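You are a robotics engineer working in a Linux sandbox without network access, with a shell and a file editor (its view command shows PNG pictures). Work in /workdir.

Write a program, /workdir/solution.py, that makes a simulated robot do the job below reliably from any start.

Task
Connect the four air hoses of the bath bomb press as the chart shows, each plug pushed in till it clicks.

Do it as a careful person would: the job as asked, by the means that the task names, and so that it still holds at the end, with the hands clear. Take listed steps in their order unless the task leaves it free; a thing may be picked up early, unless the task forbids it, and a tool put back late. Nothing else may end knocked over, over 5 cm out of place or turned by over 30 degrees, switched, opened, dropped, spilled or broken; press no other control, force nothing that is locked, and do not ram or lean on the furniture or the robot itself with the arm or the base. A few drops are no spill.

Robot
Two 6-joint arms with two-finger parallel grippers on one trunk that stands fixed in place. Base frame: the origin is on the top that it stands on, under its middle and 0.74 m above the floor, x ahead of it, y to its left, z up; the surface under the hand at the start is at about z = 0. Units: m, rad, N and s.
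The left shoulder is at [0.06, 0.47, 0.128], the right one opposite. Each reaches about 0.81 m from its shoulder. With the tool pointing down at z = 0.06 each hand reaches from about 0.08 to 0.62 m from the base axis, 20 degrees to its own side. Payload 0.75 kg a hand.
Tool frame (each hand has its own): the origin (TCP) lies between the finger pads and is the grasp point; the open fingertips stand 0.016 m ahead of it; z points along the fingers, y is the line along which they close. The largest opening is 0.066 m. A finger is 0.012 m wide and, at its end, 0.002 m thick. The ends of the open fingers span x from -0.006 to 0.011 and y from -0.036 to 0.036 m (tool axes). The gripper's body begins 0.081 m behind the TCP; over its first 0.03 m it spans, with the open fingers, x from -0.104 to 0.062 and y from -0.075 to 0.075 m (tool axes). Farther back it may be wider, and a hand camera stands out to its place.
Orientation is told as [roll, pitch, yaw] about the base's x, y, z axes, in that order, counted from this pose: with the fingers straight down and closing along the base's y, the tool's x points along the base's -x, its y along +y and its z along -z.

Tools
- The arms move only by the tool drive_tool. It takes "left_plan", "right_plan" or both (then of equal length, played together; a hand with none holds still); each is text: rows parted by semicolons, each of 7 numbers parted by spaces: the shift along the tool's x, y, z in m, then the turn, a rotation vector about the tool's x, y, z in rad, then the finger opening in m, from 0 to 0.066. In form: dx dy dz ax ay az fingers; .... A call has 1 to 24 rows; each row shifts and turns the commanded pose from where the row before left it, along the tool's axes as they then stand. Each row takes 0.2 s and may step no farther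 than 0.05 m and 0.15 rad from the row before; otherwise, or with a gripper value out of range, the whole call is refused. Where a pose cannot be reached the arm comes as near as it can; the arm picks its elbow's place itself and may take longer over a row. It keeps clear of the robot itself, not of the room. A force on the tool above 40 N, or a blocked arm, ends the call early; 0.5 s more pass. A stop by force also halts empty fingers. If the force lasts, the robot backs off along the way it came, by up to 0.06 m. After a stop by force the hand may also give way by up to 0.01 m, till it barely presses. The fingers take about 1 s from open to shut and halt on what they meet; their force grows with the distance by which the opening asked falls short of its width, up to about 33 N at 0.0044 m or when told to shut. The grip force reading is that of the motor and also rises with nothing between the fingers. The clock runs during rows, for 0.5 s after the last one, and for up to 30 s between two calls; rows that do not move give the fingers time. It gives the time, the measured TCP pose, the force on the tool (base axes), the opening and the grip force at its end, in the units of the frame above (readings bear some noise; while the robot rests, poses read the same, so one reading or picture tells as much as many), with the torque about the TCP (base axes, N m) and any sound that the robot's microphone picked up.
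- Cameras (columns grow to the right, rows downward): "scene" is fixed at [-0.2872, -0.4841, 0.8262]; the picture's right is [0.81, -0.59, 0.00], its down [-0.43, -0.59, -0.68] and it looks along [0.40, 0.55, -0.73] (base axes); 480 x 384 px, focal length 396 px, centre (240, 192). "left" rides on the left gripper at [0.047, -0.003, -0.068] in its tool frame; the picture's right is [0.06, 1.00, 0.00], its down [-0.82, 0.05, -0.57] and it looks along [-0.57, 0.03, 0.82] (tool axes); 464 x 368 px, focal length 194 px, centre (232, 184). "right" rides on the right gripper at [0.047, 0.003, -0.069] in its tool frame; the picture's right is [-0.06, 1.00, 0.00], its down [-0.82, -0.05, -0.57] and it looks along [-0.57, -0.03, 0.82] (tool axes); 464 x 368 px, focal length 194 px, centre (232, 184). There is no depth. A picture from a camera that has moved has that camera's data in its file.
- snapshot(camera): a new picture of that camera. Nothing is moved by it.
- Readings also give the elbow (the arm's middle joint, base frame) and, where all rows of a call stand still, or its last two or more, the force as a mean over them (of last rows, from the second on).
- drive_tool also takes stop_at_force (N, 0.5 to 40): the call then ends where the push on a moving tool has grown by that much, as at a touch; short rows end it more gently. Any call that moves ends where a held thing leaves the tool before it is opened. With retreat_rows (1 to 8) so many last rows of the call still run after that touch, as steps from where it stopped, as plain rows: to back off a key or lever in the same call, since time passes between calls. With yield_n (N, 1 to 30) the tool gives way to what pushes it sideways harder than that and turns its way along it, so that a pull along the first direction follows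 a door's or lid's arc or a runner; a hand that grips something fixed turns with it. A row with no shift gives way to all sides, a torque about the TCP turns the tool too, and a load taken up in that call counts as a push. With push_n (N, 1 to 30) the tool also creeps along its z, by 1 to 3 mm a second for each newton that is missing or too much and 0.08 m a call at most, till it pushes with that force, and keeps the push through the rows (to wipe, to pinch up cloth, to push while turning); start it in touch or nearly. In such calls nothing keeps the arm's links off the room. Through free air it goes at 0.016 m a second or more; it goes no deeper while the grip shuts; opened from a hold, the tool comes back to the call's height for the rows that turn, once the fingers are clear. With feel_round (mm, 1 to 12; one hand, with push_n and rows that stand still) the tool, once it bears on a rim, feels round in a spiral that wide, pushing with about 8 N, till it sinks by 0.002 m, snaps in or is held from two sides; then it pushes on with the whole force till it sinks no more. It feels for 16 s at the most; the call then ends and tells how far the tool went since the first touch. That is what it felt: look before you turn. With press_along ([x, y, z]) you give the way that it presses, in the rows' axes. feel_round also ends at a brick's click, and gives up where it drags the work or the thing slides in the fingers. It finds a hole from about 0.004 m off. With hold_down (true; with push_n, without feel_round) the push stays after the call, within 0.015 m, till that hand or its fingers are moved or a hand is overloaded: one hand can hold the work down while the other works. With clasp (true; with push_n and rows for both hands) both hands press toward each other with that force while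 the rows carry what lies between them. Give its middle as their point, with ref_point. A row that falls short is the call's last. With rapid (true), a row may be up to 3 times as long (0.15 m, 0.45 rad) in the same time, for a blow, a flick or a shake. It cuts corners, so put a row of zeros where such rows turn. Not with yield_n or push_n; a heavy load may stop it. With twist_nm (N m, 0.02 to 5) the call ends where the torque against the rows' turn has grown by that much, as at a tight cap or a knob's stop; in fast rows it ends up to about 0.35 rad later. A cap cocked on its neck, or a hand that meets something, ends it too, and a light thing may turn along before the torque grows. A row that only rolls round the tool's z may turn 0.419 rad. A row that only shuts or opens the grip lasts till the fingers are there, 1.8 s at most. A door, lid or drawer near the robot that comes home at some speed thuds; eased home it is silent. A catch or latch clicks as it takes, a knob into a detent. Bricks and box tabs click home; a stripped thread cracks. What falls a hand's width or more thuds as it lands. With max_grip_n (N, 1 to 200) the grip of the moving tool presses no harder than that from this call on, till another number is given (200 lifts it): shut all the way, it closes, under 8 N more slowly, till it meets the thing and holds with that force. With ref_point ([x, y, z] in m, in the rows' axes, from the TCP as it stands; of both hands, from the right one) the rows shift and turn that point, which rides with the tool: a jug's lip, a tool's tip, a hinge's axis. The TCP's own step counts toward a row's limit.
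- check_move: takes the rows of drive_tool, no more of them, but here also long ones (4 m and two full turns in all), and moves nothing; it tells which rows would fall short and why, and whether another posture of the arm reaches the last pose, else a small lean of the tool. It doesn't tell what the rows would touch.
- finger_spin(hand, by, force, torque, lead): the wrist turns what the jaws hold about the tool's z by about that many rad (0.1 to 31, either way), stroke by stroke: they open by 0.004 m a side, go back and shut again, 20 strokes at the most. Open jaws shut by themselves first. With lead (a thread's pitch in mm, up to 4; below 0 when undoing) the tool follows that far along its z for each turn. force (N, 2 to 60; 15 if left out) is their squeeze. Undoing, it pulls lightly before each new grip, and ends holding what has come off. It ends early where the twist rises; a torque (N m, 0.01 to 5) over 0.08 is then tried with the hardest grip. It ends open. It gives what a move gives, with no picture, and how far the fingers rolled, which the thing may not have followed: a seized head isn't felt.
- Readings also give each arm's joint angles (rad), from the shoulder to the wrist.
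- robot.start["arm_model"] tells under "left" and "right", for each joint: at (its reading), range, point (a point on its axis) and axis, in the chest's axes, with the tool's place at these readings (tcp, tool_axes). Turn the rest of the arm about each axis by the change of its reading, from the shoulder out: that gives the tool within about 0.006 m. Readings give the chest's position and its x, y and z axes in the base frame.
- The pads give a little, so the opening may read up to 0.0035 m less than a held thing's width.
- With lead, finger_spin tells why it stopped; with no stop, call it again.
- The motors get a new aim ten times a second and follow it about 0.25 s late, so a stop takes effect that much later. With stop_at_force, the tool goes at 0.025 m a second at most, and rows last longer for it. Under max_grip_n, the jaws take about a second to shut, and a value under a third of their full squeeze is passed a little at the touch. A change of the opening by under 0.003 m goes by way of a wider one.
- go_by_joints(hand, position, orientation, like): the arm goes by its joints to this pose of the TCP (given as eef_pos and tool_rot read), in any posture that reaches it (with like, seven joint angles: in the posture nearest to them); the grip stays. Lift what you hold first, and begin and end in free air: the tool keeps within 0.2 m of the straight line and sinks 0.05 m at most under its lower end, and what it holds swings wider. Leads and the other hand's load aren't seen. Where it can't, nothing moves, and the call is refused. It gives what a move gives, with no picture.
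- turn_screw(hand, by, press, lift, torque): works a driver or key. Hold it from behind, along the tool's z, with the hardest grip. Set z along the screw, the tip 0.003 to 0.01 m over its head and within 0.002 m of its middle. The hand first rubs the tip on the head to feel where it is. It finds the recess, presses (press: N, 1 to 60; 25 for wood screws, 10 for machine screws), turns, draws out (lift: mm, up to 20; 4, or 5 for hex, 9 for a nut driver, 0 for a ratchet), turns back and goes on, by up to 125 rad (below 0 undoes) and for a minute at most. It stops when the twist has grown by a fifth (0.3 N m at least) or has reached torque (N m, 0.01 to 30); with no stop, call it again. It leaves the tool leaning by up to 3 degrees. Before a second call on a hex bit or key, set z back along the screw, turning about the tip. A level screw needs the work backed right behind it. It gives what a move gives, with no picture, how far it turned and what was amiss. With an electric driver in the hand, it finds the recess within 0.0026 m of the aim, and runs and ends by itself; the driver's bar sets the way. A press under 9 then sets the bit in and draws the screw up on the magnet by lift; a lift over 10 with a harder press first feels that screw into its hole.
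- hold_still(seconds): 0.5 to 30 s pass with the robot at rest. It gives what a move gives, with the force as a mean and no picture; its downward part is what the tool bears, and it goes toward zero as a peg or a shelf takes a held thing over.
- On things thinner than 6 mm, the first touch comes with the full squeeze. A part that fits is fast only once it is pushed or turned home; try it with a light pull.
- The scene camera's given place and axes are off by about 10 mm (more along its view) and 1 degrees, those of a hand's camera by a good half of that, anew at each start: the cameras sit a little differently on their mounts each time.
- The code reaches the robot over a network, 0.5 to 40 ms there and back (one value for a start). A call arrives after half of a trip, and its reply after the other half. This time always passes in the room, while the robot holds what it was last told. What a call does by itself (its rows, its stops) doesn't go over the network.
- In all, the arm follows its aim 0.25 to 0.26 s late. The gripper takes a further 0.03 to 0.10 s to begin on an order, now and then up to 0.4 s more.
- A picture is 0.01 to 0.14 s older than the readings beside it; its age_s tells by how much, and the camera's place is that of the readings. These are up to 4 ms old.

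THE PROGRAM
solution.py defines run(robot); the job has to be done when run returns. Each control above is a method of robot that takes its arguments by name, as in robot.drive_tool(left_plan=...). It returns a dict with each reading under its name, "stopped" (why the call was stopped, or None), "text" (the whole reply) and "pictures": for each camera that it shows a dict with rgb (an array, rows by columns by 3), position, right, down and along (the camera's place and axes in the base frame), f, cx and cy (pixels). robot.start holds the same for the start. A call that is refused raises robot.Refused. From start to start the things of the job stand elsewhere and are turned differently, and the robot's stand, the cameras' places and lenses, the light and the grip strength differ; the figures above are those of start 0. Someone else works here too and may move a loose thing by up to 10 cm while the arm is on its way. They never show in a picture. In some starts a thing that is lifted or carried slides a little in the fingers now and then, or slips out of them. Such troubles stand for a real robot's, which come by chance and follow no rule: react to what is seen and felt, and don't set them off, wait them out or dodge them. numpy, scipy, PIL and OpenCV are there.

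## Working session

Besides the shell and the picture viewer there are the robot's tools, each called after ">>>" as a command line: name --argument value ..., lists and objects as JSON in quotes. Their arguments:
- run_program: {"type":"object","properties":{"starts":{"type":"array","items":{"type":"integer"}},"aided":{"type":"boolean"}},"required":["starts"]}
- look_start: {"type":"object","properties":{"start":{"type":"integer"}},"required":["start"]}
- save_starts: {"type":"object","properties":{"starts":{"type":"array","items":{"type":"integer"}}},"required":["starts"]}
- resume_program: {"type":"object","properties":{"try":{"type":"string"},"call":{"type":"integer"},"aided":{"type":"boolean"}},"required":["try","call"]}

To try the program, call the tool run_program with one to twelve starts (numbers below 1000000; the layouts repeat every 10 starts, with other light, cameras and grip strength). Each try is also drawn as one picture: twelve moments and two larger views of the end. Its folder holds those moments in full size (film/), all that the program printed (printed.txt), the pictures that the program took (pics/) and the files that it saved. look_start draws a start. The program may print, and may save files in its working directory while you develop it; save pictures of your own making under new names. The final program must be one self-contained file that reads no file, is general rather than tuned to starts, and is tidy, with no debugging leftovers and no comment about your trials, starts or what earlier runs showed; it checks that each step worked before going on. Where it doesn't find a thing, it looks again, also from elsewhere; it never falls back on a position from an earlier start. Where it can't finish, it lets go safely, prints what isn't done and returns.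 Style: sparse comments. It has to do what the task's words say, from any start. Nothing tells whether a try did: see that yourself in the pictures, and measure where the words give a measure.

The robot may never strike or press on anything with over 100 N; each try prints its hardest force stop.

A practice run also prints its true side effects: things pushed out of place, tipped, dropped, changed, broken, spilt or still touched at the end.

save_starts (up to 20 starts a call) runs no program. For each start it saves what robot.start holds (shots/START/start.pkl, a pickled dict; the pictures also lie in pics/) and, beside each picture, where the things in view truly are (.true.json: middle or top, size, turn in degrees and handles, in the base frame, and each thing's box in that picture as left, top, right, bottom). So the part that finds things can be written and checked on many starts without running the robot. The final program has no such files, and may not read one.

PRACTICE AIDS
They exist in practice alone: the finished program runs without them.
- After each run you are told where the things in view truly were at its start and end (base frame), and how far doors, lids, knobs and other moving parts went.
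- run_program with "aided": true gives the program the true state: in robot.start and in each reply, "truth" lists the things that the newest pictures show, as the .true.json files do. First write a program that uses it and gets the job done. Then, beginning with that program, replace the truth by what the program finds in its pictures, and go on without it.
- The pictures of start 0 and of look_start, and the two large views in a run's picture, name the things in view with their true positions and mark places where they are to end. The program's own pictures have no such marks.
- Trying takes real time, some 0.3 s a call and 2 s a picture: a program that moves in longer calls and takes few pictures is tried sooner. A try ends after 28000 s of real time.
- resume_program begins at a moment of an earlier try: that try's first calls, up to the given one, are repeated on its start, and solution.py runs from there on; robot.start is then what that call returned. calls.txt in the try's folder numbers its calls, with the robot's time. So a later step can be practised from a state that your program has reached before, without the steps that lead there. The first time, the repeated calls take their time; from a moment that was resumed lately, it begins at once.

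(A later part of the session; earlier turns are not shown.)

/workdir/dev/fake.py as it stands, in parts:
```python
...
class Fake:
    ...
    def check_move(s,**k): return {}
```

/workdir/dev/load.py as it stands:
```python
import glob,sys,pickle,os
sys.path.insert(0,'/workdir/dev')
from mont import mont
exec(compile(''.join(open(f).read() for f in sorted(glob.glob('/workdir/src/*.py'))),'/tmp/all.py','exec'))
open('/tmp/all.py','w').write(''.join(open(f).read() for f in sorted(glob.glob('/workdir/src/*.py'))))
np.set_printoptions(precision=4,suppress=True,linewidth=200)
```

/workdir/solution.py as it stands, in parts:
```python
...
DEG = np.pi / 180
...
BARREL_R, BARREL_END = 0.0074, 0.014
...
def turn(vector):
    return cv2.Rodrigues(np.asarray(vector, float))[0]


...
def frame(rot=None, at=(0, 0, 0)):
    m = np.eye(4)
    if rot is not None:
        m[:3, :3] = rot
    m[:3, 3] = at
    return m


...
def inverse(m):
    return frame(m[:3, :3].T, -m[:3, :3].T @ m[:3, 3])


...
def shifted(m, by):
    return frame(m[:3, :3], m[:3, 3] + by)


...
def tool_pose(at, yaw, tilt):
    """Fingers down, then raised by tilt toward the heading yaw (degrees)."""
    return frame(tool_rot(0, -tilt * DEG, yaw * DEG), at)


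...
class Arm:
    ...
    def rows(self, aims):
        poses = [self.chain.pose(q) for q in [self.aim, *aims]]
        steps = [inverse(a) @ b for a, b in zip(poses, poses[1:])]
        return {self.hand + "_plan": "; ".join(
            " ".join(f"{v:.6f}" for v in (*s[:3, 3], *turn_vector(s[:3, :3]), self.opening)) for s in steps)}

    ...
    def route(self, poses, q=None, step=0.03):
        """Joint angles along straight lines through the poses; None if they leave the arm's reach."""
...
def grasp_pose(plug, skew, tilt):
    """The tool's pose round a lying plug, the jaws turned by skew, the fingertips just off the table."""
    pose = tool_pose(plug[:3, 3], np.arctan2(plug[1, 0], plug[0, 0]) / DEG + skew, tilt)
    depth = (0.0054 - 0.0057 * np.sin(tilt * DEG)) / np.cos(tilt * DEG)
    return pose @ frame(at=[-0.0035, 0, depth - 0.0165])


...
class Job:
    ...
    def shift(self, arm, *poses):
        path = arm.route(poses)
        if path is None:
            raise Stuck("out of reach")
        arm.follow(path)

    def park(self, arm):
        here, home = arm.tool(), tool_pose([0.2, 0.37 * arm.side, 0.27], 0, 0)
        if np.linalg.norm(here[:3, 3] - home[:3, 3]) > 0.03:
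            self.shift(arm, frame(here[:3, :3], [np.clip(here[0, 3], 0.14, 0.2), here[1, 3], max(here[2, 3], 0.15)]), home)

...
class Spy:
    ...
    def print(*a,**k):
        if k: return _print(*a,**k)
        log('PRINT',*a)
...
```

```bash
cd /workdir && cat src/e_job.py
```

```text
def gripper_points():
    """Points on the half-open gripper's hull, in the tool frame."""
    edges = [((0.009, 0.019, 0.016), (0.026, 0.038, -0.05)), ((-0.001, 0.019, 0.016), (-0.026, 0.038, -0.05)),
             ((0.025, 0, -0.079), (0.025, 0.075, -0.079)), ((-0.022, 0, -0.079), (-0.022, 0.075, -0.079)),
             ((-0.104, 0.022, -0.098), (-0.117, 0.022, -0.12)), ((0.055, 0.012, -0.062), (0.062, 0.02, -0.09))]
    points = np.vstack([np.linspace(a, b, 7) for a, b in edges])
    return np.vstack([points, points * [1, -1, 1]])


GRIPPER = gripper_points()
PRESS_BOXES = (((-0.004, -0.265, -1), (1, 0.265, 0.077)), ((0.04, -0.265, -1), (1, 0.265, 0.14)),
               ((0.05, -0.265, -1), (1, -0.115, 0.295)), ((0.15, -1, -1), (1, 1, 1)))
TILT, TRAVEL_Z, PICK_OPENING = 25, 0.10, 0.030


def grasp_pose(plug, skew, tilt):
    """The tool's pose round a lying plug, the jaws turned by skew, the fingertips just off the table."""
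    pose = tool_pose(plug[:3, 3], np.arctan2(plug[1, 0], plug[0, 0]) / DEG + skew, tilt)
    depth = (0.0054 - 0.0057 * np.sin(tilt * DEG)) / np.cos(tilt * DEG)
    return pose @ frame(at=[-0.0035, 0, depth - 0.0165])


def between_jaws(held):
    """A plug's pose in the tool frame once the jaws have centred it and turned it square."""
    x = unit(held[:3, 0] * [1, 0, 1])
    y = np.array([0, -np.sign(x[0]), 0])
    return frame(np.c_[x, y, np.cross(x, y)], held[:3, 3] * [1, 0, 1])


def holds_plug(arm):
    return 0.0115 < arm.gap < 0.0158


class Job:
    def __init__(self, robot):
        self.arms = [Arm(robot, hand) for hand in HANDS]
        self.press = None
        self.seated = set()
        self.lying = {colour: [] for colour in CHART}
        self.tried = []

    def clear(self, arm, path):
        """Whether the gripper keeps off the press and the seated plugs all along the path."""
        if self.press is None:
            return True
        boxes = PRESS_BOXES + tuple((PORTS[k] - [0.045, 0.01, 0.01], PORTS[k] + 0.01) for k in self.seated)
        points = np.vstack([place(inverse(self.press) @ arm.true_pose(q), GRIPPER) for q in path])
        return not any(((points > low) & (points < high)).all(1).any() for low, high in boxes)

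    def way_over(self, start, goal):
        """Poses that lead up from start, round the robot's post and down to goal."""
        up, over = (shifted(pose, [0, 0, max(TRAVEL_Z - pose[2, 3], 0)]) for pose in (start, goal))
        line = np.linspace(up[:3, 3], over[:3, 3], 9)[1:-1]
        nearest = line[np.hypot(*line[:, :2].T).argmin()]
        via = []
        if np.hypot(*nearest[:2]) < min(0.14, np.hypot(*up[:2, 3]), np.hypot(*over[:2, 3])) - 0.01:
            via = [frame(up[:3, :3], [0.16, *nearest[1:]])]
        poses = [start, up, *via, over, goal]
        return [b for a, b in zip(poses, poses[1:]) if np.abs(a - b).max() > 1e-6] or [goal]

    def shift(self, arm, *poses):
        path = arm.route(poses)
        if path is None:
            raise Stuck("out of reach")
        arm.follow(path)

    def park(self, arm):
        here, home = arm.tool(), tool_pose([0.2, 0.37 * arm.side, 0.27], 0, 0)
        if np.linalg.norm(here[:3, 3] - home[:3, 3]) > 0.03:
            self.shift(arm, frame(here[:3, :3], [np.clip(here[0, 3], 0.14, 0.2), here[1, 3], max(here[2, 3], 0.15)]), home)

    def make_room(self, arm):
        self.park(self.arms[arm is self.arms[0]])

    def survey(self):
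        """Calibrates cameras and joints on the press, and notes where the plugs lie."""
        shots = []
        for arm in self.arms:
            arm.opening = OPEN
            self.park(arm)
        for arm in self.arms:
            own = []
            self.make_room(arm)
            for x, y, z, yaw, tilt in ((0.17, 0.2, 0.2, -15, 35), (0.2, 0.22, 0.1, -20, 35), (0.19, 0.13, 0.13, -15, 45),
                                       (0.2, 0.1, 0.1, 25, 30), (0.2, 0.02, 0.13, -20, 35), (0.14, 0, 0.14, 0, -10),
                                       (0.14, 0.18, 0.17, 0, -10)):
                self.shift(arm, tool_pose([x, y * arm.side, z], yaw * arm.side, tilt))
                own.append(arm.look())
            mount = fit_mount(own, arm.mount)
            arm.mount = arm.mount if mount is None else mount
            for shot in own:
                shot.hide_fingers()
            shots += own
        matches = [match_nuts(shot) for shot in shots]
        if not any(matches):
            raise Stuck("the press was not seen")
        self.press = calibrate(self.arms, shots, matches, press_frame(*np.median([m[2] for m in matches if m], axis=0)))
        for shot, colour in itertools.product(shots[5:7] + shots[12:14], CHART):
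            self.note_plugs(shot, colour)

    def loose_plugs(self, shot, colour, near=None):
        back, eye = inverse(self.press), shot.camera()[:3, 3]
        seated = [place(self.press, PORTS[k] - [BARREL_END, 0, 0]) for k in CHART[colour] if k in self.seated]

        def where(middles):
            local = place(back, middles)
            good = (local[:, 0] < -0.004) | (np.abs(local[:, 1]) > 0.265)
            for spot in seated:
                good &= np.linalg.norm(np.cross(unit(middles - eye), spot - eye), axis=1) > 0.014
            return good if near is None else good & (np.linalg.norm(middles - near, axis=1) < 0.02)

        return spot_plugs(shot, colour, where)

    def note_plugs(self, shot, colour):
        """Adds the plugs in a picture to those known, keeping the likeliest."""
        kept = []
        for score, pose in sorted(self.lying[colour] + self.loose_plugs(shot, colour), key=lambda p: -p[0]):
            if score > 0.6 and all(np.linalg.norm(pose[:3, 3] - p[:3, 3]) > 0.013 for _, p in kept):
                kept.append((score, pose))
        self.lying[colour] = kept[:len(self.free_ports(colour))]

    def free_ports(self, colour):
        return [k for k in CHART[colour] if k not in self.seated]

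    def look_down(self, x, y):
        """A picture of the table round this place, by whichever hand gets there more easily."""
        for back in (0, 0.03):
            goal = tool_pose([x - back, y, 0.14 + back], 0, -5)
            for arm in sorted(self.arms, key=lambda a: np.linalg.norm(a.tool()[:2, 3] - [x, y]) - a.side * y):
                if self.feasible(arm, goal):
                    arm.opening = OPEN
                    self.shift(arm, *self.way_over(arm.tool(), goal))
                    return arm.look()
        raise Stuck("no view of the table")

    def find(self, colour):
        """Looks down at the table, first where the colour was last seen, till its loose plugs show."""
        hints = [pose[:3, 3] for _, pose in self.lying[colour]] or [place(self.press, PORTS[CHART[colour][0]] - [0.12, 0, 0])]
        hint = np.mean(hints, axis=0)
        self.lying[colour] = []
        spots = [(x, y) for x in (0.13, 0.19) for y in np.arange(-0.33, 0.34, 0.165)]
        spots.sort(key=lambda s: np.hypot(s[0] - hint[0], s[1] - hint[1]))
        for x, y in [(np.clip(hint[0] + 0.01, 0.13, 0.19), np.clip(hint[1], -0.3, 0.3))] + spots:
            self.note_plugs(self.look_down(x, y), colour)
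            if sum(score > 0.75 for score, _ in self.lying[colour]) == len(self.free_ports(colour)):
                break
        return [pose for _, pose in self.lying[colour]]

    def port_pose(self, port, held, depth):
        """The tool's pose with the held plug's tip this deep in the port."""
        return self.press @ frame(at=PORTS[port] + [depth - TIP, 0, 0]) @ inverse(held)

    def can_stand(self, arm, pose):
        q = arm.posture(pose)
        return q if q is not None and self.clear(arm, [q]) else None

    def grudge(self, arm, plug, skew):
        """Cost of trying again what has failed at this place."""
        return sum(1.5 + (a is arm) + (s == skew) for a, s, at in self.tried if np.linalg.norm(at - plug[:3, 3]) < 0.015)

    def options(self, colour, plug, skews=(0, -10, 10, -20, 20, -30, 30)):
        """Ways to take this plug straight to a port: (cost, arm, skew, port, grasp, seat)."""
        found = []
        for arm, skew in itertools.product(self.arms, skews):
            grasp = grasp_pose(plug, skew, TILT)
            q0 = self.can_stand(arm, grasp)
            for port in self.free_ports(colour) if q0 is not None else ():
                seat = self.port_pose(port, between_jaws(inverse(grasp) @ plug), TIP - BARREL_END)
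                q1 = self.can_stand(arm, seat)
                if q1 is not None:
                    reach = np.linalg.norm(seat[:2, 3] - arm.chain.points[0, :2])
                    cost = (skew / 20) ** 2 + 0.8 * abs(q1[5] - q0[5]) + 4 * reach + self.grudge(arm, plug, skew)
                    found.append((cost, arm, skew, port, grasp, seat))
        return found

    def feasible(self, arm, *stops):
        poses = [p for a, b in zip((arm.tool(),) + stops, stops) for p in self.way_over(a, b)]
        path = arm.route(poses)
        if not path or not self.clear(arm, path):
            return False
        self.make_room(arm)
        return arm.clears_itself(path)

    def choose(self, colour, plugs):
        """The best (arm, plug, skew, port) that can be carried out, or None."""
        each, ranked = [self.options(colour, plug) for plug in plugs], []
        for k, plug in enumerate(plugs):
            for cost, arm, skew, port, grasp, seat in each[k]:
                if len(plugs) == 2:
                    on_left = place(inverse(plug), plugs[1 - k][:3, 3])[1] < 0
                    cost += 0.7 * on_left + 2 * (on_left != (port == CHART[colour][0]))
                    cost += 4 * all(other[3] == port for other in each[1 - k])
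                ranked.append((cost, arm, plug, skew, port, grasp, seat))
        for _, arm, plug, skew, port, grasp, seat in sorted(ranked, key=lambda o: o[0]):
            if self.feasible(arm, grasp, shifted(seat, -0.05 * self.press[:3, 0])):
                return arm, plug, skew, port
        return None

    def free_spots(self, colour, shot):
        """Clear places on the table from which a plug can be taken to its port: (cost, pose), best first."""
        busy, spots = clutter(shot), []
        patch = np.array(list(itertools.product(np.arange(-0.028, 0.029, 0.004), np.arange(-0.02, 0.021, 0.004), [0])))
        ports = place(self.press, PORTS[self.free_ports(colour)])
        for x, y, yaw in itertools.product((-0.08, -0.115, -0.15), np.arange(-0.3, 0.3, 0.04), np.arange(-90, 91, 45) * DEG):
            spot = self.press @ frame(turn([0, 0, yaw]), [x, y, BARREL_R])
            px = shot.project(shot.camera(), place(spot, patch))
            cost = 15 * np.where(shot.shows(px), sample(busy, px), 0.2).mean() + 0.5 * abs(yaw)
            cost += 6 * np.linalg.norm(ports - spot[:3, 3], axis=1).min()
            if spot[0, 3] > 0.12 and cost < 6 and self.options(colour, spot, (0,)):
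                spots.append((cost, spot))
        return sorted(spots, key=lambda s: s[0])

    def lay_aside(self, colour, plugs):
        """Moves a plug that can't go straight to a port to where it can."""
        goal = place(self.press, PORTS[self.free_ports(colour)].mean(0))
        spots = self.free_spots(colour, self.look_down(0.15, np.clip(goal[1], -0.05, 0.2)))
        takes = []
        for plug, arm, skew, flip, tilt in itertools.product(plugs, self.arms, (0, -15, 15, -30, 30), (0, 180), (TILT, 5)):
            grasp = grasp_pose(plug, skew + flip, tilt)
            q0 = self.can_stand(arm, grasp)
            if q0 is not None:
                cost = (skew / 20) ** 2 + flip / 180 + (tilt != TILT) + self.grudge(arm, plug, skew + flip)
                takes.append((cost, arm, plug, skew, flip, tilt, grasp))
        for _, arm, plug, skew, flip, tilt, grasp in sorted(takes, key=lambda t: t[0]):
            ends = (shifted(grasp_pose(spot, flip, tilt), [0, 0, 0.002]) for _, spot in spots)
            ends = list(itertools.islice((end for end in ends if self.can_stand(arm, end) is not None), 4))
            end = next((end for end in ends if self.feasible(arm, grasp, end)), None) if ends and self.feasible(arm, grasp) else None
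            if end is not None:
                self.tried.append((arm, skew + flip, plug[:3, 3]))
                if self.pick(arm, colour, plug, skew + flip, tilt) is not None:
                    self.shift(arm, *self.way_over(arm.tool(), shifted(end, [0, 0, 0.012])))
                    arm.creep(end)
                    self.lying[colour] = [(1, end)]
                return self.let_go(arm)
        raise Stuck("no plug is within reach")

    def pick(self, arm, colour, plug, skew, tilt=TILT):
        """Takes the plug from the table; gives its pose in the tool frame, or None."""
        arm.opening = PICK_OPENING
        self.shift(arm, *self.way_over(arm.tool(), shifted(grasp_pose(plug, skew, tilt), [0, 0, 0.05])))
        shot = arm.look()
        seen = self.loose_plugs(shot, colour, plug[:3, 3])
        seen = [p for score, p in seen if p[:3, 0] @ plug[:3, 0] > 0.85]
        if not seen:
            return None
        plug, views = min(seen, key=lambda p: np.linalg.norm(p[:3, 3] - plug[:3, 3])), []
        guess, spread = plug, [0.004, 0.004, 0.0015, 0.06, 0.15]
        for height in (0.022, 0.008):
            views.append((shot, shot.camera()))
            plug, share = fit_plug(views, colour, guess, spread, start=plug)
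            if share < 0.4:
                return None
            arm.creep(shifted(grasp_pose(plug, skew, tilt), [0, 0, height]), 2, 0.002)
            shot = arm.look()
        plug, share = fit_plug(views + [(shot, shot.camera())], colour, guess, spread, start=plug)
        arm.creep(grasp_pose(plug, skew, tilt))
        held = between_jaws(inverse(arm.tool()) @ plug)
        arm.grip(0)
        return held if holds_plug(arm) else None

    def see_held(self, arm, shot, colour, held):
        """The held plug's pose in the tool frame, from a picture."""
        if not holds_plug(arm):
            raise Stuck("the plug has left the fingers")
        pose, share = fit_plug([(shot, arm.mount)], colour, held, [0.002, 0.0004, 0.0015, 0.1, 0.02], in_hand=True)
        return pose

    def see_port(self, shot, port):
        """Corrects the press's place from the nut of one port."""
        camera = inverse(self.press) @ shot.camera()
        x = np.zeros(3)
        for reach in (6, 3, 2):
            index, seen, normals, facing = press_edges(shot, shifted(camera, -x), reach)
            own = EDGE_PORT[index] == port
            edges = index[own], seen[own], normals[own], facing
            if own.sum() < 6:
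                return None
            x = robust_fit(lambda v: edge_misses(shot, shifted(camera, -v), edges) / 0.5, x, [0.001, 0.003, 0.002], scale=reach)
        return self.press[:3, :3] @ x

    def insert(self, arm, colour, port, held):
        """Lines the held plug up with the port and pushes it home; True once it has clicked."""
        axis = self.press[:3, 0]
        self.shift(arm, *self.way_over(arm.tool(), self.port_pose(port, held, -0.04)))
        for aside in (0, 0.0015, -0.0015):
            arm.creep(shifted(self.port_pose(port, held, -0.02), [0, 0, -0.002]), 2, 0.002)
            shot = arm.look()
            held, error = self.see_held(arm, shot, colour, held), self.see_port(shot, port)
            if error is None:
                raise Stuck("the port was not seen")

            def at(depth):
                return shifted(self.port_pose(port, held, depth), error + [0, 0, aside])

            if not self.clear(arm, [arm.joints_for(at(TIP - BARREL_END), arm.q)]):
                return False
            arm.creep(at(-0.011))
            arm.creep(at(-0.003), 5, 0.0013)
            if self.push_home(arm, at(0), axis):
                return True
            self.shift(arm, at(-0.03))
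        return False

    def push_home(self, arm, mouth, axis):
        """Raises the push step by step, keeping the hand on the port's axis, till the click."""
        clicks, before = arm.clicks, arm.q
        arm.creep(shifted(mouth, 0.002 * axis))
        push, last = 0, (arm.tool()[:3, 3] - mouth[:3, 3]) @ axis
        while arm.clicks == clicks and push < 27 and -arm.force @ axis < 33:
            miss = difference(mouth, arm.tool())
            depth = -miss[:3] @ axis
            if push >= 9 and depth < 0.0025 or depth > 0.018 or not holds_plug(arm):
                break
            miss[:3] += axis * (2 * depth - last)
            arm.bear(miss * [1, 1, 1, 0.7, 0.7, 0.7], 2.25 * axis)
            push, last = push + 2.25, depth
        arm.send([arm.q])
        if arm.clicks == clicks:
            return False
        home = arm.tool()
        arm.bear(np.zeros(6), -9 * axis)
        fast = (home[:3, 3] - arm.tool()[:3, 3]) @ axis < 0.003
        arm.send([arm.q])
        return fast

    def let_go(self, arm):
        arm.grip(PICK_OPENING)
        here = arm.tool()
        self.shift(arm, shifted(here, [0, 0, 0.015]) @ frame(at=[0, 0, -0.04]))

    def connect(self, colour):
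        """One attempt at one plug of this colour."""
        plugs = self.find(colour)
        choice = self.choose(colour, plugs)
        if choice is None:
            return self.lay_aside(colour, plugs)
        arm, plug, skew, port = choice
        self.tried.append((arm, skew, plug[:3, 3]))
        held = self.pick(arm, colour, plug, skew)
        if held is not None and self.insert(arm, colour, port, held):
            self.seated.add(port)
            self.lying[colour] = [p for p in self.lying[colour] if p[1] is not plug]
            print(f"{colour} plug clicked into {PORT_NAMES[port]}")
        self.let_go(arm)


def run(robot):
    job = Job(robot)
    job.survey()
    for colour in CHART:
        for _ in range(6):
            if job.free_ports(colour):
                try:
                    job.connect(colour)
                except Stuck as trouble:
                    print(f"{colour} hose: {trouble}")
                    for arm in job.arms:
                        if arm.opening == 0:
                            job.let_go(arm)
    for arm in job.arms:
        job.park(arm)
```

```bash
cd /workdir && cat dev/hooks.py dev/mk.sh dev/sum.py dev/show.py dev/fake.py dev/layouts.json; ls runs
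```

```text
import pickle,traceback,time
LOGF=open('log.txt','w'); SH=[]; DATA=[]; G={'truth':[],'t':0,'n':0}
np.set_printoptions(precision=1,suppress=True,linewidth=200)
def log(*a): print('%d'%G['n'],*a,file=LOGF,flush=True)
def e6(a,b): return difference(a,b)*[1e3,1e3,1e3,57.3,57.3,57.3]
def pp(p): return None if p is None else '(%.1f %.1f %.1f y%.0f p%.1f)'%(*p[:3,3]*1e3,np.arctan2(p[1,0],p[0,0])/DEG,np.arcsin(p[2,0])/DEG)
def ph(p): return None if p is None else '(x%.1f y%.1f z%.1f tilt%.1f yaw%.1f)'%(*p[:3,3]*1e3,np.arcsin(p[2,0])/DEG,np.arcsin(p[1,0])/DEG)
def tr(c): return [(*[int(round(v*1e3)) for v in t['centre']],int((t['yaw']+270)%360-180),t['tilt']) for t in G['truth'] if t['name']==c+' hose plug']
class Spy:
    def __init__(s,r): s.r=r;s.start=r.start;s.Refused=r.Refused
    def __getattr__(s,n):
        def f(**k):
            r=getattr(s.r,n)(**k);G['n']+=1
            if n=='snapshot' and 'truth' in r: G['truth']=r['truth']
            if r.get('heard'): log('HEARD',r['heard'])
            if r.get('stopped'): log('STOPPED',r['stopped'])
            for h in HANDS:
                if r.get(h+' hand would fall short'): log('  short',h,r[h+' hand would fall short'][-130:])
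            return r
        return f
def wrap(cls,name,after=None,before=None):
    f=getattr(cls,name) if cls else globals()[name]
    def g(*a,**k):
        if before: before(*a,**k)
        r=f(*a,**k)
        if after: after(r,*a,**k)
        return r
    setattr(cls,name,g) if cls else globals().__setitem__(name,g)
def kept(s,arm):
    J=G['job'];SH.append(dict(tag='%d %s'%(G['n'],traceback.extract_stack()[-3].name[:9]),rgb=s.rgb.astype(np.float16),q=s.q,hand=arm.hand,cam=s.camera(),tool=s.tool(),mount=arm.mount,gap=s.gap,P=J.press,focal=s.focal,centre=s.centre,truth=G['truth'],colour=G.get('colour'),seated=set(J.seated)));s.rec=SH[-1];s.idx=len(SH)-1
wrap(Arm,'look',kept)
def fitted(r,views,colour,guess,*a,in_hand=False,**k):
    s=views[-1][0];s.rec['plug']=s.tool()@r[0] if in_hand else r[0];s.rec['guess']=guess;s.rec['in_hand']=in_hand
    log('  fit #%d'%s.idx,ph(r[0])+' from '+ph(guess)+' '+pp(s.rec['plug']) if in_hand else pp(r[0]),'%.2f'%r[1],tr(colour))
wrap(None,'fit_plug',fitted)
wrap(Job,'__init__',lambda r,s,*a:G.update(job=s))
wrap(Job,'survey',lambda r,s:log('press',pp(s.press),[a.offsets[:6]/DEG for a in s.arms],[a.offsets[6:9]*1e3 for a in s.arms],{c:['%.2f'%x+pp(p) for x,p in v] for c,v in s.lying.items()}))
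wrap(Job,'find',lambda r,s,c:log('find #%d'%(len(SH)-1),c,['%.2f'%x+pp(p) for x,p in s.lying[c]],tr(c)),lambda s,c:G.update(colour=c))
wrap(Job,'choose',lambda r,s,*a:log('choose',r and (r[0].hand,pp(r[1]),*r[2:])))
wrap(Job,'pick',lambda r,s,arm,*a,**k:log('pick',ph(r),arm.gap,arm.force))
wrap(Job,'lay_aside',None,lambda *a:log('LAY ASIDE'))
wrap(Job,'see_port',lambda r,s,*a:log('  port',None if r is None else r*1e3))
wrap(Job,'insert',lambda r,s,*a:log('insert',r))
def pushing(s,arm,mouth,axis): G['mouth']=mouth;log('  at mouth',e6(arm.tool(),mouth))
wrap(Job,'push_home',lambda r,*a:log('  pushed',r),pushing)
wrap(Arm,'bear',lambda r,s,m,f:log('    bear',e6(s.tool(),G['mouth']),s.force))
wrap(Arm,'send',lambda r,s,aims:DATA.append((s.hand,traceback.extract_stack()[-3].name,s.aim.copy(),s.q.copy(),s.force)))
wrap(Arm,'creep',lambda r,s,p,*a:log('    creep',e6(s.tool(),p),s.force))
_print=print
_run=run
def run(robot):
    global print
    def print(*a,**k):
        if k: return _print(*a,**k)
        log('PRINT',*a)
    t0=time.process_time()
    try: _run(Spy(robot))
    except Exception: log(traceback.format_exc());_print('CRASH')
    finally:
        pickle.dump(SH,open('shots.pkl','wb'));pickle.dump(DATA,open('data.pkl','wb'));_print('seated',len(G['job'].seated),'cpu %.0f'%(time.process_time()-t0))
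cd /workdir; cat src/*.py dev/hooks.py > solution.py; python3 -m pyflakes solution.py 2>/dev/null; python3 -c "import ast;ast.parse(open(\"solution.py\").read())"
import sys,glob,re
for d in sorted(glob.glob(f'/workdir/runs/{sys.argv[1]}_*'),key=lambda d:int(d.split('start')[1])):
    o=''
    for l in open(d+'/log.txt'):
        n,_,t=l.strip().partition(' ');t=t.strip()
        if t.startswith('find'): o+=' | %s %s'%(n,t.split()[2][:3])
        elif t.startswith('choose'):
            m=re.match(r"choose \('(\w)\w+', '\((\S+) (\S+) \S+ y(\S+) .*', (.*), (.*)\)",t)
            o+=' %s(%.0f,%.0f,%s)s%s>%s'%(m[1].upper(),float(m[2]),float(m[3]),m[4],m[5],m[6]) if m else ' none'
        elif t.startswith('pick None'): o+=' PICKFAIL('+t.split()[2]+')'
        elif t.startswith('pushed False'): o+=' PUSHFAIL'
        elif t.startswith('insert'): o+=' ok' if 'True' in t else ' INSFAIL'
        elif t.startswith(('STOPPED','LAY')) or (t.startswith('PRINT') and 'clicked' not in t) or (t.startswith('HEARD') and 'snap' not in t) or 'Error' in t: o+=' ['+t[:90]+']'
    print(d.split('/')[-1],o,'\n')
exec(open('/workdir/dev/load.py').read())
def draw(d,Z=3,crop=(150,110,330,290),marks=True):
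    im=(np.clip(d['rgb'].astype(np.float32)*.75,0,1)**.8*255).astype(np.uint8)[...,::-1];im=cv2.resize(im,None,fx=Z,fy=Z,interpolation=cv2.INTER_CUBIC)
    def pr(P): q=place(inverse(d['cam']),P);return ((q[:,:2]/np.maximum(q[:,2:],.005)*194.4+[232,184])*Z-.5).round().astype(int)
    if marks and d.get('plug') is not None:
        for p in pr(place(d['plug'],plug_outline(place(inverse(d['plug']),d['cam'][:3,3]))[0])): cv2.circle(im,tuple(p),1,(0,255,0),-1)
    if marks and d.get('P') is not None:
        for p in pr(place(d['P'],EDGES)): cv2.circle(im,tuple(p),1,(255,0,255),-1)
    im=im[crop[1]*Z:crop[3]*Z,crop[0]*Z:crop[2]*Z][::-1,::-1].copy();cv2.putText(im,str(d['tag']),(3,15),0,.5,(0,255,255));return im
if __name__=='__main__':
    D=pickle.load(open(f'/workdir/runs/{sys.argv[1]}/shots.pkl','rb'));mode=sys.argv[2]
    I=[int(i) for i in sys.argv[3:]] or range(len(D))
    if mode=='z': mont([draw(dict(D[i],tag=f"{i} {D[i]['tag']}"),3,(157,90,307,250)) for i in I],'/workdir/dev/a.png',4)
    else: mont([draw(dict(D[i],tag=f"{i} {D[i]['tag']}"),1,(0,0,464,368)) for i in I],'/workdir/dev/a.png',4)
exec(open('/workdir/dev/load.py').read())
class Fake:
    class Refused(Exception): pass
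    start=pickle.load(open('/workdir/shots/6/start.pkl','rb'))
    def check_move(s,**k): return {}
[[["bath", 0.355, 0.013, 1.0], ["bath", 0.36, 0.017, 2.0], ["black", 0.078, 0.042, 91.0], ["black", 0.119, 0.042, 90.0], ["blue", 0.049, -0.272, -172.0], ["blue", 0.055, -0.313, -168.0], ["red", 0.11, 0.134, 88.0], ["red", 0.15, 0.132, 88.0], ["yellow", 0.157, 0.005, 82.0], ["yellow", 0.196, -0.002, 82.0]], [["bath", 0.398, 0.017, 0.0], ["black", 0.183, 0.12, 100.0], ["black", 0.225, 0.125, 99.0], ["blue", 0.066, -0.299, -179.0], ["blue", 0.066, -0.26, 178.0], ["red", 0.062, -0.056, 101.0], ["red", 0.102, -0.049, 101.0], ["yellow", 0.151, 0.042, 91.0], ["yellow", 0.171, 0.035, 103.0]], [["bath", 0.38, 0.011, 2.0], ["black", 0.145, 0.042, 116.0], ["black", 0.181, 0.06, 116.0], ["blue", 0.089, -0.312, -173.0], ["blue", 0.094, -0.354, -171.0], ["red", 0.071, -0.046, 71.0], ["red", 0.108, -0.06, 71.0], ["yellow", 0.199, -0.016, 82.0], ["yellow", 0.241, -0.023, 82.0]], [["bath", 0.379, 0.07, 4.0], ["black", 0.162, 0.221, 101.0], ["black", 0.202, 0.226, 102.0], ["blue", 0.082, -0.266, 154.0], ["blue", 0.102, -0.228, 153.0], ["red", 0.072, 0.148, 122.0], ["red", 0.106, 0.169, 122.0], ["yellow", 0.177, 0.033, 110.0], ["yellow", 0.219, 0.034, 91.0]], [["bath", 0.407, -0.022, -4.0], ["black", 0.176, 0.103, 77.0], ["black", 0.215, 0.093, 76.0], ["blue", 0.079, -0.356, -180.0], ["blue", 0.081, -0.307, 175.0], ["red", 0.064, -0.056, 91.0], ["red", 0.104, -0.055, 91.0], ["yellow", 0.201, -0.015, 91.0], ["yellow", 0.238, -0.019, 83.0]], [["bath", 0.387, -0.033, 1.0], ["black", 0.151, 0.114, 61.0], ["black", 0.186, 0.094, 61.0], ["blue", 0.088, -0.318, -155.0], ["blue", 0.094, -0.349, -162.0], ["red", 0.059, -0.079, 91.0], ["red", 0.102, -0.082, 83.0], ["yellow", 0.207, -0.122, 99.0], ["yellow",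 0.247, -0.116, 99.0]], [["bath", 0.411, 0.084, -3.0], ["black", 0.155, 0.169, 75.0], ["black", 0.193, 0.159, 75.0], ["blue", 0.091, -0.296, 170.0], ["blue", 0.1, -0.254, 168.0], ["red", 0.063, 0.142, 112.0], ["red", 0.101, 0.156, 111.0], ["yellow", 0.204, 0.076, 68.0], ["yellow", 0.241, 0.061, 68.0]], [["bath", 0.412, 0.104, 3.0], ["black", 0.129, 0.185, 87.0], ["black", 0.169, 0.183, 87.0], ["blue", 0.062, -0.273, 171.0], ["blue", 0.071, -0.231, 169.0], ["red", 0.071, 0.089, 88.0], ["red", 0.11, 0.087, 88.0], ["yellow", 0.2, 0.021, 121.0], ["yellow", 0.235, 0.041, 120.0]], [["bath", 0.38, 0.045, -2.0], ["black", 0.105, 0.158, 95.0], ["black", 0.144, 0.161, 95.0], ["blue", 0.055, -0.257, 163.0], ["blue", 0.057, -0.241, 168.0], ["red", 0.099, 0.057, 91.0], ["yellow", 0.197, 0.205, 64.0], ["yellow", 0.233, 0.188, 64.0]], [["bath", 0.371, 0.067, -2.0], ["black", 0.163, 0.157, 105.0], ["black", 0.201, 0.167, 105.0], ["blue", 0.102, -0.284, 171.0], ["blue", 0.11, -0.242, 169.0], ["red", 0.064, 0.074, 85.0], ["red", 0.104, 0.071, 85.0], ["yellow", 0.187, 0.021, 95.0], ["yellow", 0.227, 0.024, 94.0]]]002_start1
003_start0
004_start0
004_start2
005_start1
005_start3
006_start2
007_start10
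007_start15
007_start7
008_start2
009_start6
010_start6
011_start6
012_start6
013_start6
014_start6
015_start0
015_start1
015_start2
015_start3
015_start4
015_start5
```

```bash
cd /workdir && cat dev/load.py dev/mont.py; python3 dev/sum.py 015; grep -n "short" runs/015_start2/log.txt | head -40; ls runs/015_start2 runs/015_start2/film
```

```text
import glob,sys,pickle,os
sys.path.insert(0,'/workdir/dev')
from mont import mont
exec(compile(''.join(open(f).read() for f in sorted(glob.glob('/workdir/src/*.py'))),'/tmp/all.py','exec'))
open('/tmp/all.py','w').write(''.join(open(f).read() for f in sorted(glob.glob('/workdir/src/*.py'))))
np.set_printoptions(precision=4,suppress=True,linewidth=200)
import sys,cv2,numpy as np
def mont(files,out,cols,scale=1.0):
    ims=[cv2.imread(f) if isinstance(f,str) else f for f in files]
    ims=[cv2.resize(i,None,fx=scale,fy=scale,interpolation=cv2.INTER_CUBIC) for i in ims]
    h=max(i.shape[0] for i in ims);w=max(i.shape[1] for i in ims)
    rows=(len(ims)+cols-1)//cols
    M=np.zeros((rows*h,cols*w,3),np.uint8)
    for k,i in enumerate(ims):
        M[k//cols*h:k//cols*h+i.shape[0],k%cols*w:k%cols*w+i.shape[1]]=i
    cv2.imwrite(out,M)
if __name__=='__main__':
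    mont(sys.argv[4:],sys.argv[1],int(sys.argv[2]),float(sys.argv[3]))
015_start0  | 34 bla L(117,36,90)s-20>1 ok | 71 bla L(68,48,135)s30>0 ok | 108 yel L(194,-8,75)s0>3 ok | 140 yel L(156,12,60)s0>2 ok | 173 red R(144,124,90)s0>7 ok | 211 red R(106,134,82)s0>4 ok | 276 blu R(48,-276,-173)s0>6 ok | 317 blu R(50,-318,-165)s10>5 ok 

015_start1  | 35 bla L(222,123,98)s0>1 ok | 64 bla L(171,150,82)s0>0 ok | 96 yel L(162,50,90)s0>3 PICKFAIL(0.0) [PRINT yellow hose: out of reach] [PRINT yellow hose: out of reach] [PRINT yellow hose: no view of the table] [PRINT yellow hose: no view of the table] [PRINT yellow hose: no view of the table] [PRINT yellow hose: no view of the table] [PRINT red hose: out of reach] [PRINT red hose: out of reach] [PRINT red hose: out of reach] [PRINT red hose: out of reach] [PRINT red hose: out of reach] [PRINT red hose: out of reach] [PRINT blue hose: out of reach] [PRINT blue hose: out of reach] [PRINT blue hose: out of reach] [PRINT blue hose: out of reach] [PRINT blue hose: out of reach] [PRINT blue hose: out of reach] 

015_start2  | 35 bla L(188,60,112)s-20>1 ok | 68 bla L(144,46,90)s-10>0 ok | 96 yel L(224,45,98)s0>3 ok | 130 yel L(154,87,90)s0>2 ok | 162 red R(110,-60,68)s-10>7 ok | 194 red R(72,-46,68)s30>4 ok | 234 blu R(93,-309,-173)s0>6 ok | 266 blu none [LAY ASIDE] [PRINT blue hose: no plug is within reach] | 295 blu none [LAY ASIDE] [PRINT blue hose: no plug is within reach] | 324 blu none [LAY ASIDE] [PRINT blue hose: no plug is within reach] | 353 blu none [LAY ASIDE] [PRINT blue hose: no plug is within reach] | 382 blu none [LAY ASIDE] [PRINT blue hose: no plug is within reach] 

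015_start3  | 35 bla L(201,226,98)s0>1 ok | 67 bla L(159,224,82)s0>0 ok | 100 yel L(171,36,98)s-10>2 ok | 131 yel L(164,123,105)s-20>3 ok | 162 red R(104,168,120)s0>7 ok | 197 red R(69,148,120)s0>4 ok | 230 blu R(104,-226,150)s0>6 ok | 262 blu R(72,-267,-165)s0>5 ok 

015_start4  | 35 bla L(218,94,75)s0>1 ok | 66 bla L(177,106,68)s0>0 ok | 99 yel R(243,-20,82)s-10>3 ok | 132 yel L(195,2,75)s0>2 ok | 164 red R(106,-57,90)s-10>7 ok | 194 red R(66,-58,90)s-10>4 ok | 224 blu R(104,-200,128)s0>6 ok | 254 blu none [LAY ASIDE] [PRINT blue hose: no plug is within reach] | 286 blu none [LAY ASIDE] [PRINT blue hose: no plug is within reach] | 318 blu none [LAY ASIDE] [PRINT blue hose: no plug is within reach] | 350 blu none [LAY ASIDE] [PRINT blue hose: no plug is within reach] | 382 blu none [LAY ASIDE] [PRINT blue hose: no plug is within reach] 

015_start5  | 35 bla L(178,93,60)s0>1 ok | 69 bla L(144,118,45)s0>0 ok | 104 yel R(242,-120,98)s0>3 ok | 136 yel R(196,-123,90)s-10>2 ok | 172 red R(94,-86,82)s-10>7 ok | 207 red R(56,-82,82)s-10>4 ok | 236 blu R(124,-256,-98)s20>5 ok | 264 blu R(88,-230,-105)s-10>6 ok 

141:195   short right , 13 (row 11: the arm would meet the robot's body; short by 0.017 m and 0.0 rad; another posture of the arm reaches the last pose)
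142:196   short right , 13 (row 11: the arm would meet the robot's body; short by 0.023 m and 0.0 rad; another posture of the arm reaches the last pose)
143:197   short right , 13 (row 11: the arm would meet the robot's body; short by 0.014 m and 0.0 rad; another posture of the arm reaches the last pose)
144:198   short right , 12 (row 10: the arm would meet the robot's body; short by 0.004 m and 0.0 rad; another posture of the arm reaches the last pose)
145:200   short left 16 (row 13: the arm would meet the robot's body; short by 0.033 m and 0.035 rad; another posture of the arm reaches the last pose)
146:201   short right , 13 (row 11: the arm would meet the robot's body; short by 0.017 m and 0.0 rad; another posture of the arm reaches the last pose)
147:202   short right , 17 (row 12: the arm would meet the robot's body; short by 0.004 m and 0.0 rad; another posture of the arm reaches the last pose)
148:203   short left , 17 (row 14: the arm would meet the robot's body; short by 0.023 m and 0.0 rad; another posture of the arm reaches the last pose)
204:267   short right 24 (row 11: the arm would meet the robot's body; short by 0.004 m and 0.262 rad; another posture of the arm reaches the last pose)
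205:268   short right 24 (row 11: the arm would meet the robot's body; short by 0.006 m and 0.297 rad; another posture of the arm reaches the last pose)
206:269   short right 14 (row 11: the arm would meet the robot's body; short by 0.002 m and 0.105 rad; another posture of the arm reaches the last pose)
207:270   short right 14 (row 10: the arm would meet the robot's body; short by 0.007 m and 0.297 rad; another posture of the arm reaches the last pose)
208:271   short right 14 (row 10: the arm would meet the robot's body; short by 0.007 m and 0.279 rad; another posture of the arm reaches the last pose)
211:275   short right 24 (row 21: the arm would meet the robot's body; short by 0.003 m and 0.052 rad; no clear posture reaches the last pose from here)
212:276   short right  24 (row 21: the arm would meet the robot's body; short by 0.01 m and 0.105 rad; no clear posture reaches the last pose from here)
213:277   short right 24 (row 23: the arm would meet the robot's body; short by 0.026 m and 0.035 rad; no clear posture reaches the last pose from here)
214:278   short right 24 (row 23: the arm would meet the robot's body; short by 0.054 m and 0.017 rad; no clear posture reaches the last pose from here)
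215:279   short right 14 (row 11: the arm would meet the robot's body; short by 0.011 m and 0.035 rad; no clear posture reaches the last pose from here)
216:280   short right 24 (row 22: the arm would meet the robot's body; short by 0.008 m and 0.087 rad; no clear posture reaches the last pose from here)
217:281   short right 14 (row 11: the arm would meet the robot's body; short by 0.007 m and 0.017 rad; no clear posture reaches the last pose from here)
218:282   short right , 24 (row 23: the arm would meet the robot's body; short by 0.026 m and 0.0 rad; no clear posture reaches the last pose from here)
219:283   short right 14 (row 11: the arm would meet the robot's body; short by 0.007 m and 0.017 rad; no clear posture reaches the last pose from here)
220:284   short right 14 (row 11: the arm would meet the robot's body; short by 0.006 m and 0.017 rad; no clear posture reaches the last pose from here)
221:285   short right 24 (row 21: the arm would meet the robot's body; short by 0.011 m and 0.105 rad; no clear posture reaches the last pose from here)
222:286   short right , 14 (row 11: the arm would meet the robot's body; short by 0.006 m and 0.0 rad; no clear posture reaches the last pose from here)
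223:287   short right 14 (row 11: the arm would meet the robot's body; short by 0.005 m and 0.017 rad; no clear posture reaches the last pose from here)
224:288   short right 24 (row 22: the arm would meet the robot's body; short by 0.013 m and 0.122 rad; no clear posture reaches the last pose from here)
225:289   short right 14 (row 11: the arm would meet the robot's body; short by 0.007 m and 0.017 rad; no clear posture reaches the last pose from here)
226:290   short right no clear posture reaches the last pose from here; it does with the tool turned by [-0.506, -0.157, 0.017] rad about the base axes)
227:291   short right , 14 (row 11: the arm would meet the robot's body; short by 0.011 m and 0.0 rad; no clear posture reaches the last pose from here)
228:292   short right no clear posture reaches the last pose from here; it does with the tool turned by [-0.471, 0.244, -0.017] rad about the base axes)
231:296   short right 22 (row 11: the arm would meet the robot's body; short by 0.002 m and 0.105 rad; another posture of the arm reaches the last pose)
232:297   short right 23 (row 11: the arm would meet the robot's body; short by 0.004 m and 0.192 rad; another posture of the arm reaches the last pose)
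233:298   short right  13 (row 12: the arm would meet the robot's body; short by 0.055 m and 0.14 rad; another posture of the arm reaches the last pose)
234:299   short right 14 (row 10: the arm would meet the robot's body; short by 0.006 m and 0.279 rad; another posture of the arm reaches the last pose)
235:300   short right 14 (row 10: the arm would meet the robot's body; short by 0.007 m and 0.279 rad; another posture of the arm reaches the last pose)
238:304   short right  24 (row 22: the arm would meet the robot's body; short by 0.01 m and 0.122 rad; no clear posture reaches the last pose from here)
239:305   short right 24 (row 21: the arm would meet the robot's body; short by 0.009 m and 0.105 rad; no clear posture reaches the last pose from here)
240:306   short right no clear posture reaches the last pose from here; it does with the tool turned by [-0.314, -0.349, 0.209] rad about the base axes)
241:307   short right , 24 (row 23: the arm would meet the robot's body; short by 0.053 m and 0.0 rad; no clear posture reaches the last pose from here)
runs/015_start2:
calls.txt
data.pkl
film
film.png
log.txt
pics
printed.txt
shots.pkl
solution.py

runs/015_start2/film:
00_0s.png
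01_23s.png
02_46s.png
03_71s.png
04_87s.png
05_112s.png
06_133s.png
07_167s.png
08_197s.png
09_250s.png
10_295s.png
11_364s.png
```

>>> look_start --start 2

```text
t: 0.0
left_eef_pos: [0.3386, 0.1023, 0.2658]
left_tool_rot: [0.018, 0.014, -0.005]
left_contact_force: [-0.1, -0.9, 0.8]
left_wrist_torque: [0.01, 0.04, 0.0]
left_finger_gap: 0.066
left_grip_force: 0.1
left_joint angles: [0.923, 0.431, 0.0, 0.834, 0.0, 1.897, 0.916]
left_elbow: [0.168, 0.327, 0.3761]
right_eef_pos: [0.2574, -0.13, 0.3006]
right_tool_rot: [-0.016, 0.01, 0.005]
right_contact_force: [0.2, 1.0, 0.7]
right_wrist_torque: [0.0, -0.04, 0.0]
right_finger_gap: 0.066
right_grip_force: 0.1
right_joint angles: [1.044, 0.171, 0.0, 1.105, 0.002, 1.885, 1.038]
right_elbow: [0.1147, -0.3752, 0.4129]
chest position: [-0.0001, -0.0001, 0.128]
chest axes: [[1.0, 0.0, 0.0], [0.0, 1.0, 0.0], [0.0, 0.0, 1.0]]
pictures: runs/016_start2/pics/000_scene.png, runs/016_start2/pics/000_right.png, runs/016_start2/pics/000_left.png
```

View /workdir/runs/016_start2/pics/000_scene.png

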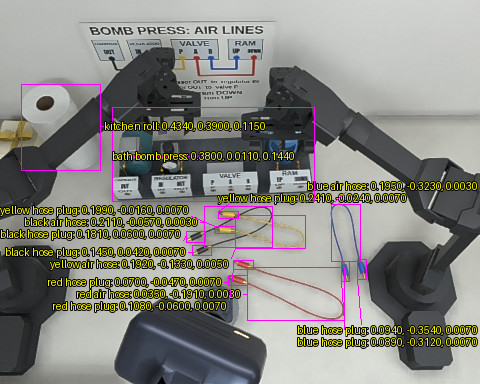

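View /workdir/runs/015_start2/film.png

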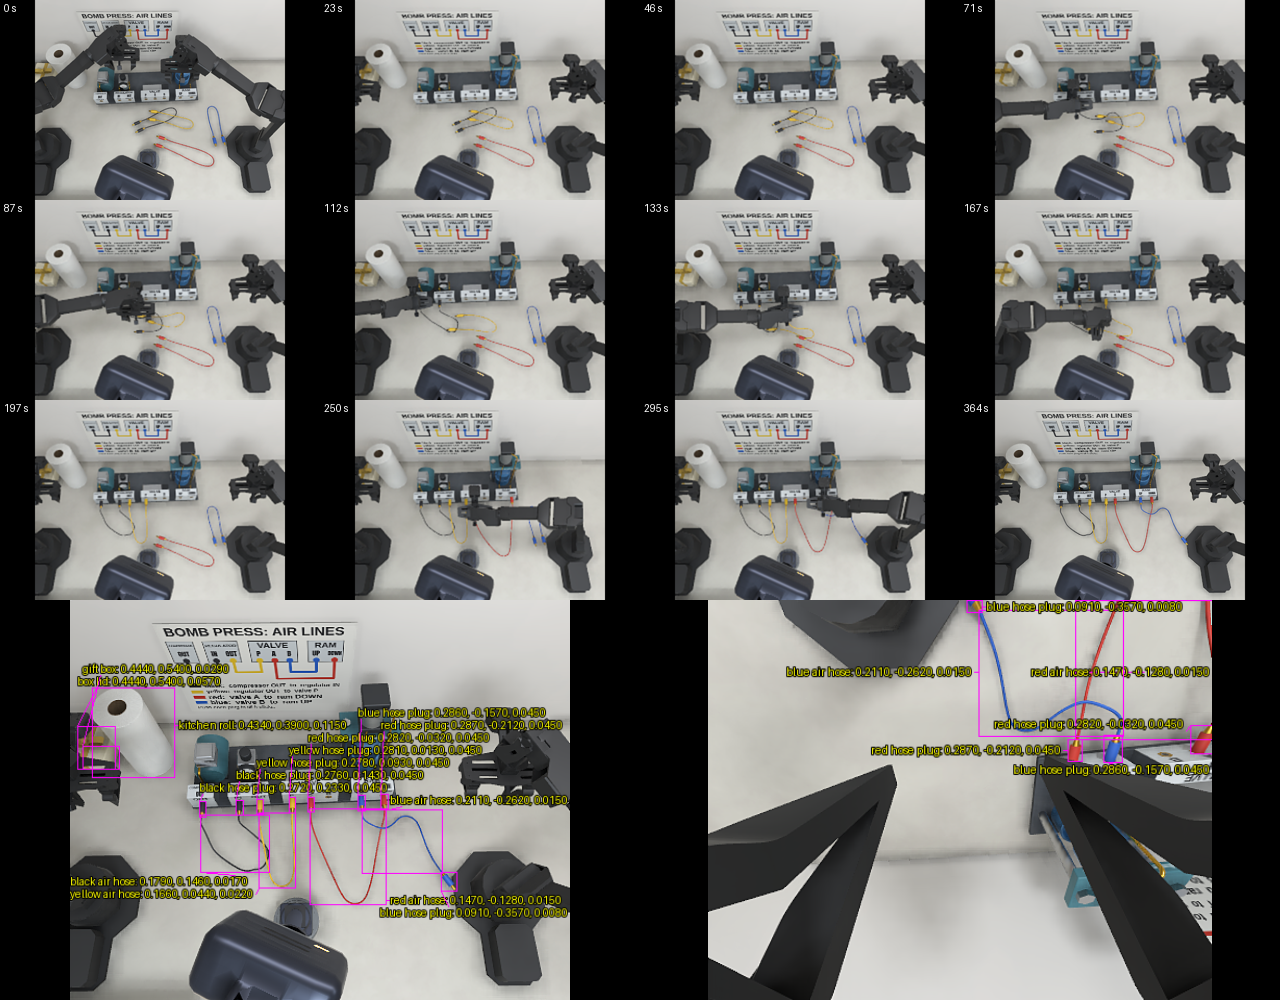

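```bash
cd /workdir && cat > dev/exp.py <<'EOF'

def run(robot):
    import re
    job=Job(robot); arm=job.arms[1]
    print(arm.chain.limits.round(2).tolist())
    job.park(job.arms[0]); job.park(arm)
    job.shift(arm, tool_pose([0.2,-0.25,0.14],0,0))
    out=open('map.txt','w')
    for yaw in (-170,-150,160):
        plug=frame(turn([0,0,yaw*DEG]),[.092,-.355,BARREL_R])
        for flip in (0,180):
          for tilt,roll in ((-20,0),(0,0),(25,0),(40,0),(0,20),(25,20)):
            line='yaw %d flip %d tilt %d roll %d: '%(yaw,flip,tilt,roll)
            for slide in (0,-.02,-.04,-.06,-.09):
                p=plug@frame(at=[slide,0,0])
                g=grasp_pose(p,flip,tilt)
                g=p@frame(turn([roll*DEG,0,0]))@inverse(p)@g
                arm.opening=.026
                poses=[frame(g[:3,:3],[.2,-.25,.14]),shifted(g,[0,0,.05]),g]
                paths=[arm.route(poses[:k]) for k in (1,2,3)]
                if None in paths: line+=' %d:reach'%(slide*1e3);continue
                pts=[paths[0][len(paths[0])*k//8] for k in range(1,8)]+[paths[0][-1]]+[paths[1][(len(paths[0])+len(paths[1]))//2],paths[1][-1],paths[2][-1]]
                try: r=robot.check_move(**arm.rows(pts)).get('right hand would fall short')
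                except robot.Refused as e: r='REF'+str(e)[:60]
                m=r and re.search(r'row (\d+): (.*?); short by (\S+) m and (\S+) rad',r)
                line+=' %d:%s'%(slide*1e3,'OK' if not r else ('r%s/%s/%s'%(m[1],m[3],m[4]) if m else r[:50]))
            print(line,file=out,flush=True)
EOF
cat src/*.py dev/exp.py > solution.py
```

```text
(no output)
```

>>> run_program --starts '[2]' --aided true

```text
start 2: the program ran to its end; ended at 22 s after 183 calls; force stops 0; side effects: none; picture: runs/017_start2/film.png
truly, at the start (base frame, m): black air hose middle [0.211, -0.057, 0.003]; black hose plug middle [0.145, 0.042, 0.007], turned 26.0 degrees; black hose plug middle [0.181, 0.06, 0.007], turned 26.0 degrees; yellow air hose middle [0.192, -0.133, 0.005]; yellow hose plug middle [0.199, -0.016, 0.007], turned -8.0 degrees; yellow hose plug middle [0.241, -0.024, 0.007], turned -8.0 degrees; red air hose middle [0.035, -0.191, 0.003]; red hose plug middle [0.07, -0.047, 0.007], turned -19.0 degrees; red hose plug middle [0.108, -0.06, 0.007], turned -19.0 degrees; blue air hose middle [0.195, -0.323, 0.003]; blue hose plug middle [0.094, -0.354, 0.007], turned 99.0 degrees; blue hose plug middle [0.089, -0.312, 0.007], turned 97.0 degrees; bath bomb press middle [0.38, 0.011, 0.144], turned -88.0 degrees; kitchen roll middle [0.434, 0.39, 0.115], turned 110.0 degrees
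truly, at the end (base frame, m): black air hose middle [0.211, -0.057, 0.003]; black hose plug middle [0.145, 0.042, 0.007], turned 26.0 degrees; black hose plug middle [0.181, 0.06, 0.007], turned 26.0 degrees; yellow air hose middle [0.192, -0.133, 0.005]; yellow hose plug middle [0.199, -0.016, 0.007], turned -8.0 degrees; yellow hose plug middle [0.241, -0.024, 0.007], turned -8.0 degrees; red air hose middle [0.035, -0.191, 0.003]; red hose plug middle [0.07, -0.047, 0.007], turned -19.0 degrees; red hose plug middle [0.108, -0.06, 0.007], turned -19.0 degrees; blue air hose middle [0.195, -0.323, 0.003]; blue hose plug middle [0.094, -0.354, 0.007], turned 99.0 degrees; blue hose plug middle [0.089, -0.312, 0.007], turned 97.0 degrees; kitchen roll middle [0.434, 0.39, 0.115], turned 110.0 degrees; bath bomb press middle [0.38, 0.011, 0.144], turned -88.0 degrees; box lid middle [0.444, 0.54, 0.057], turned -95.0 degrees; gift box middle [0.444, 0.54, 0.029], turned -95.0 degrees
[[-3.05, 3.05], [-1.82, 1.22], [0.03, 3.11], [-3.05, 3.05], [-1.83, 2.2], [-3.05, 3.05]]
```

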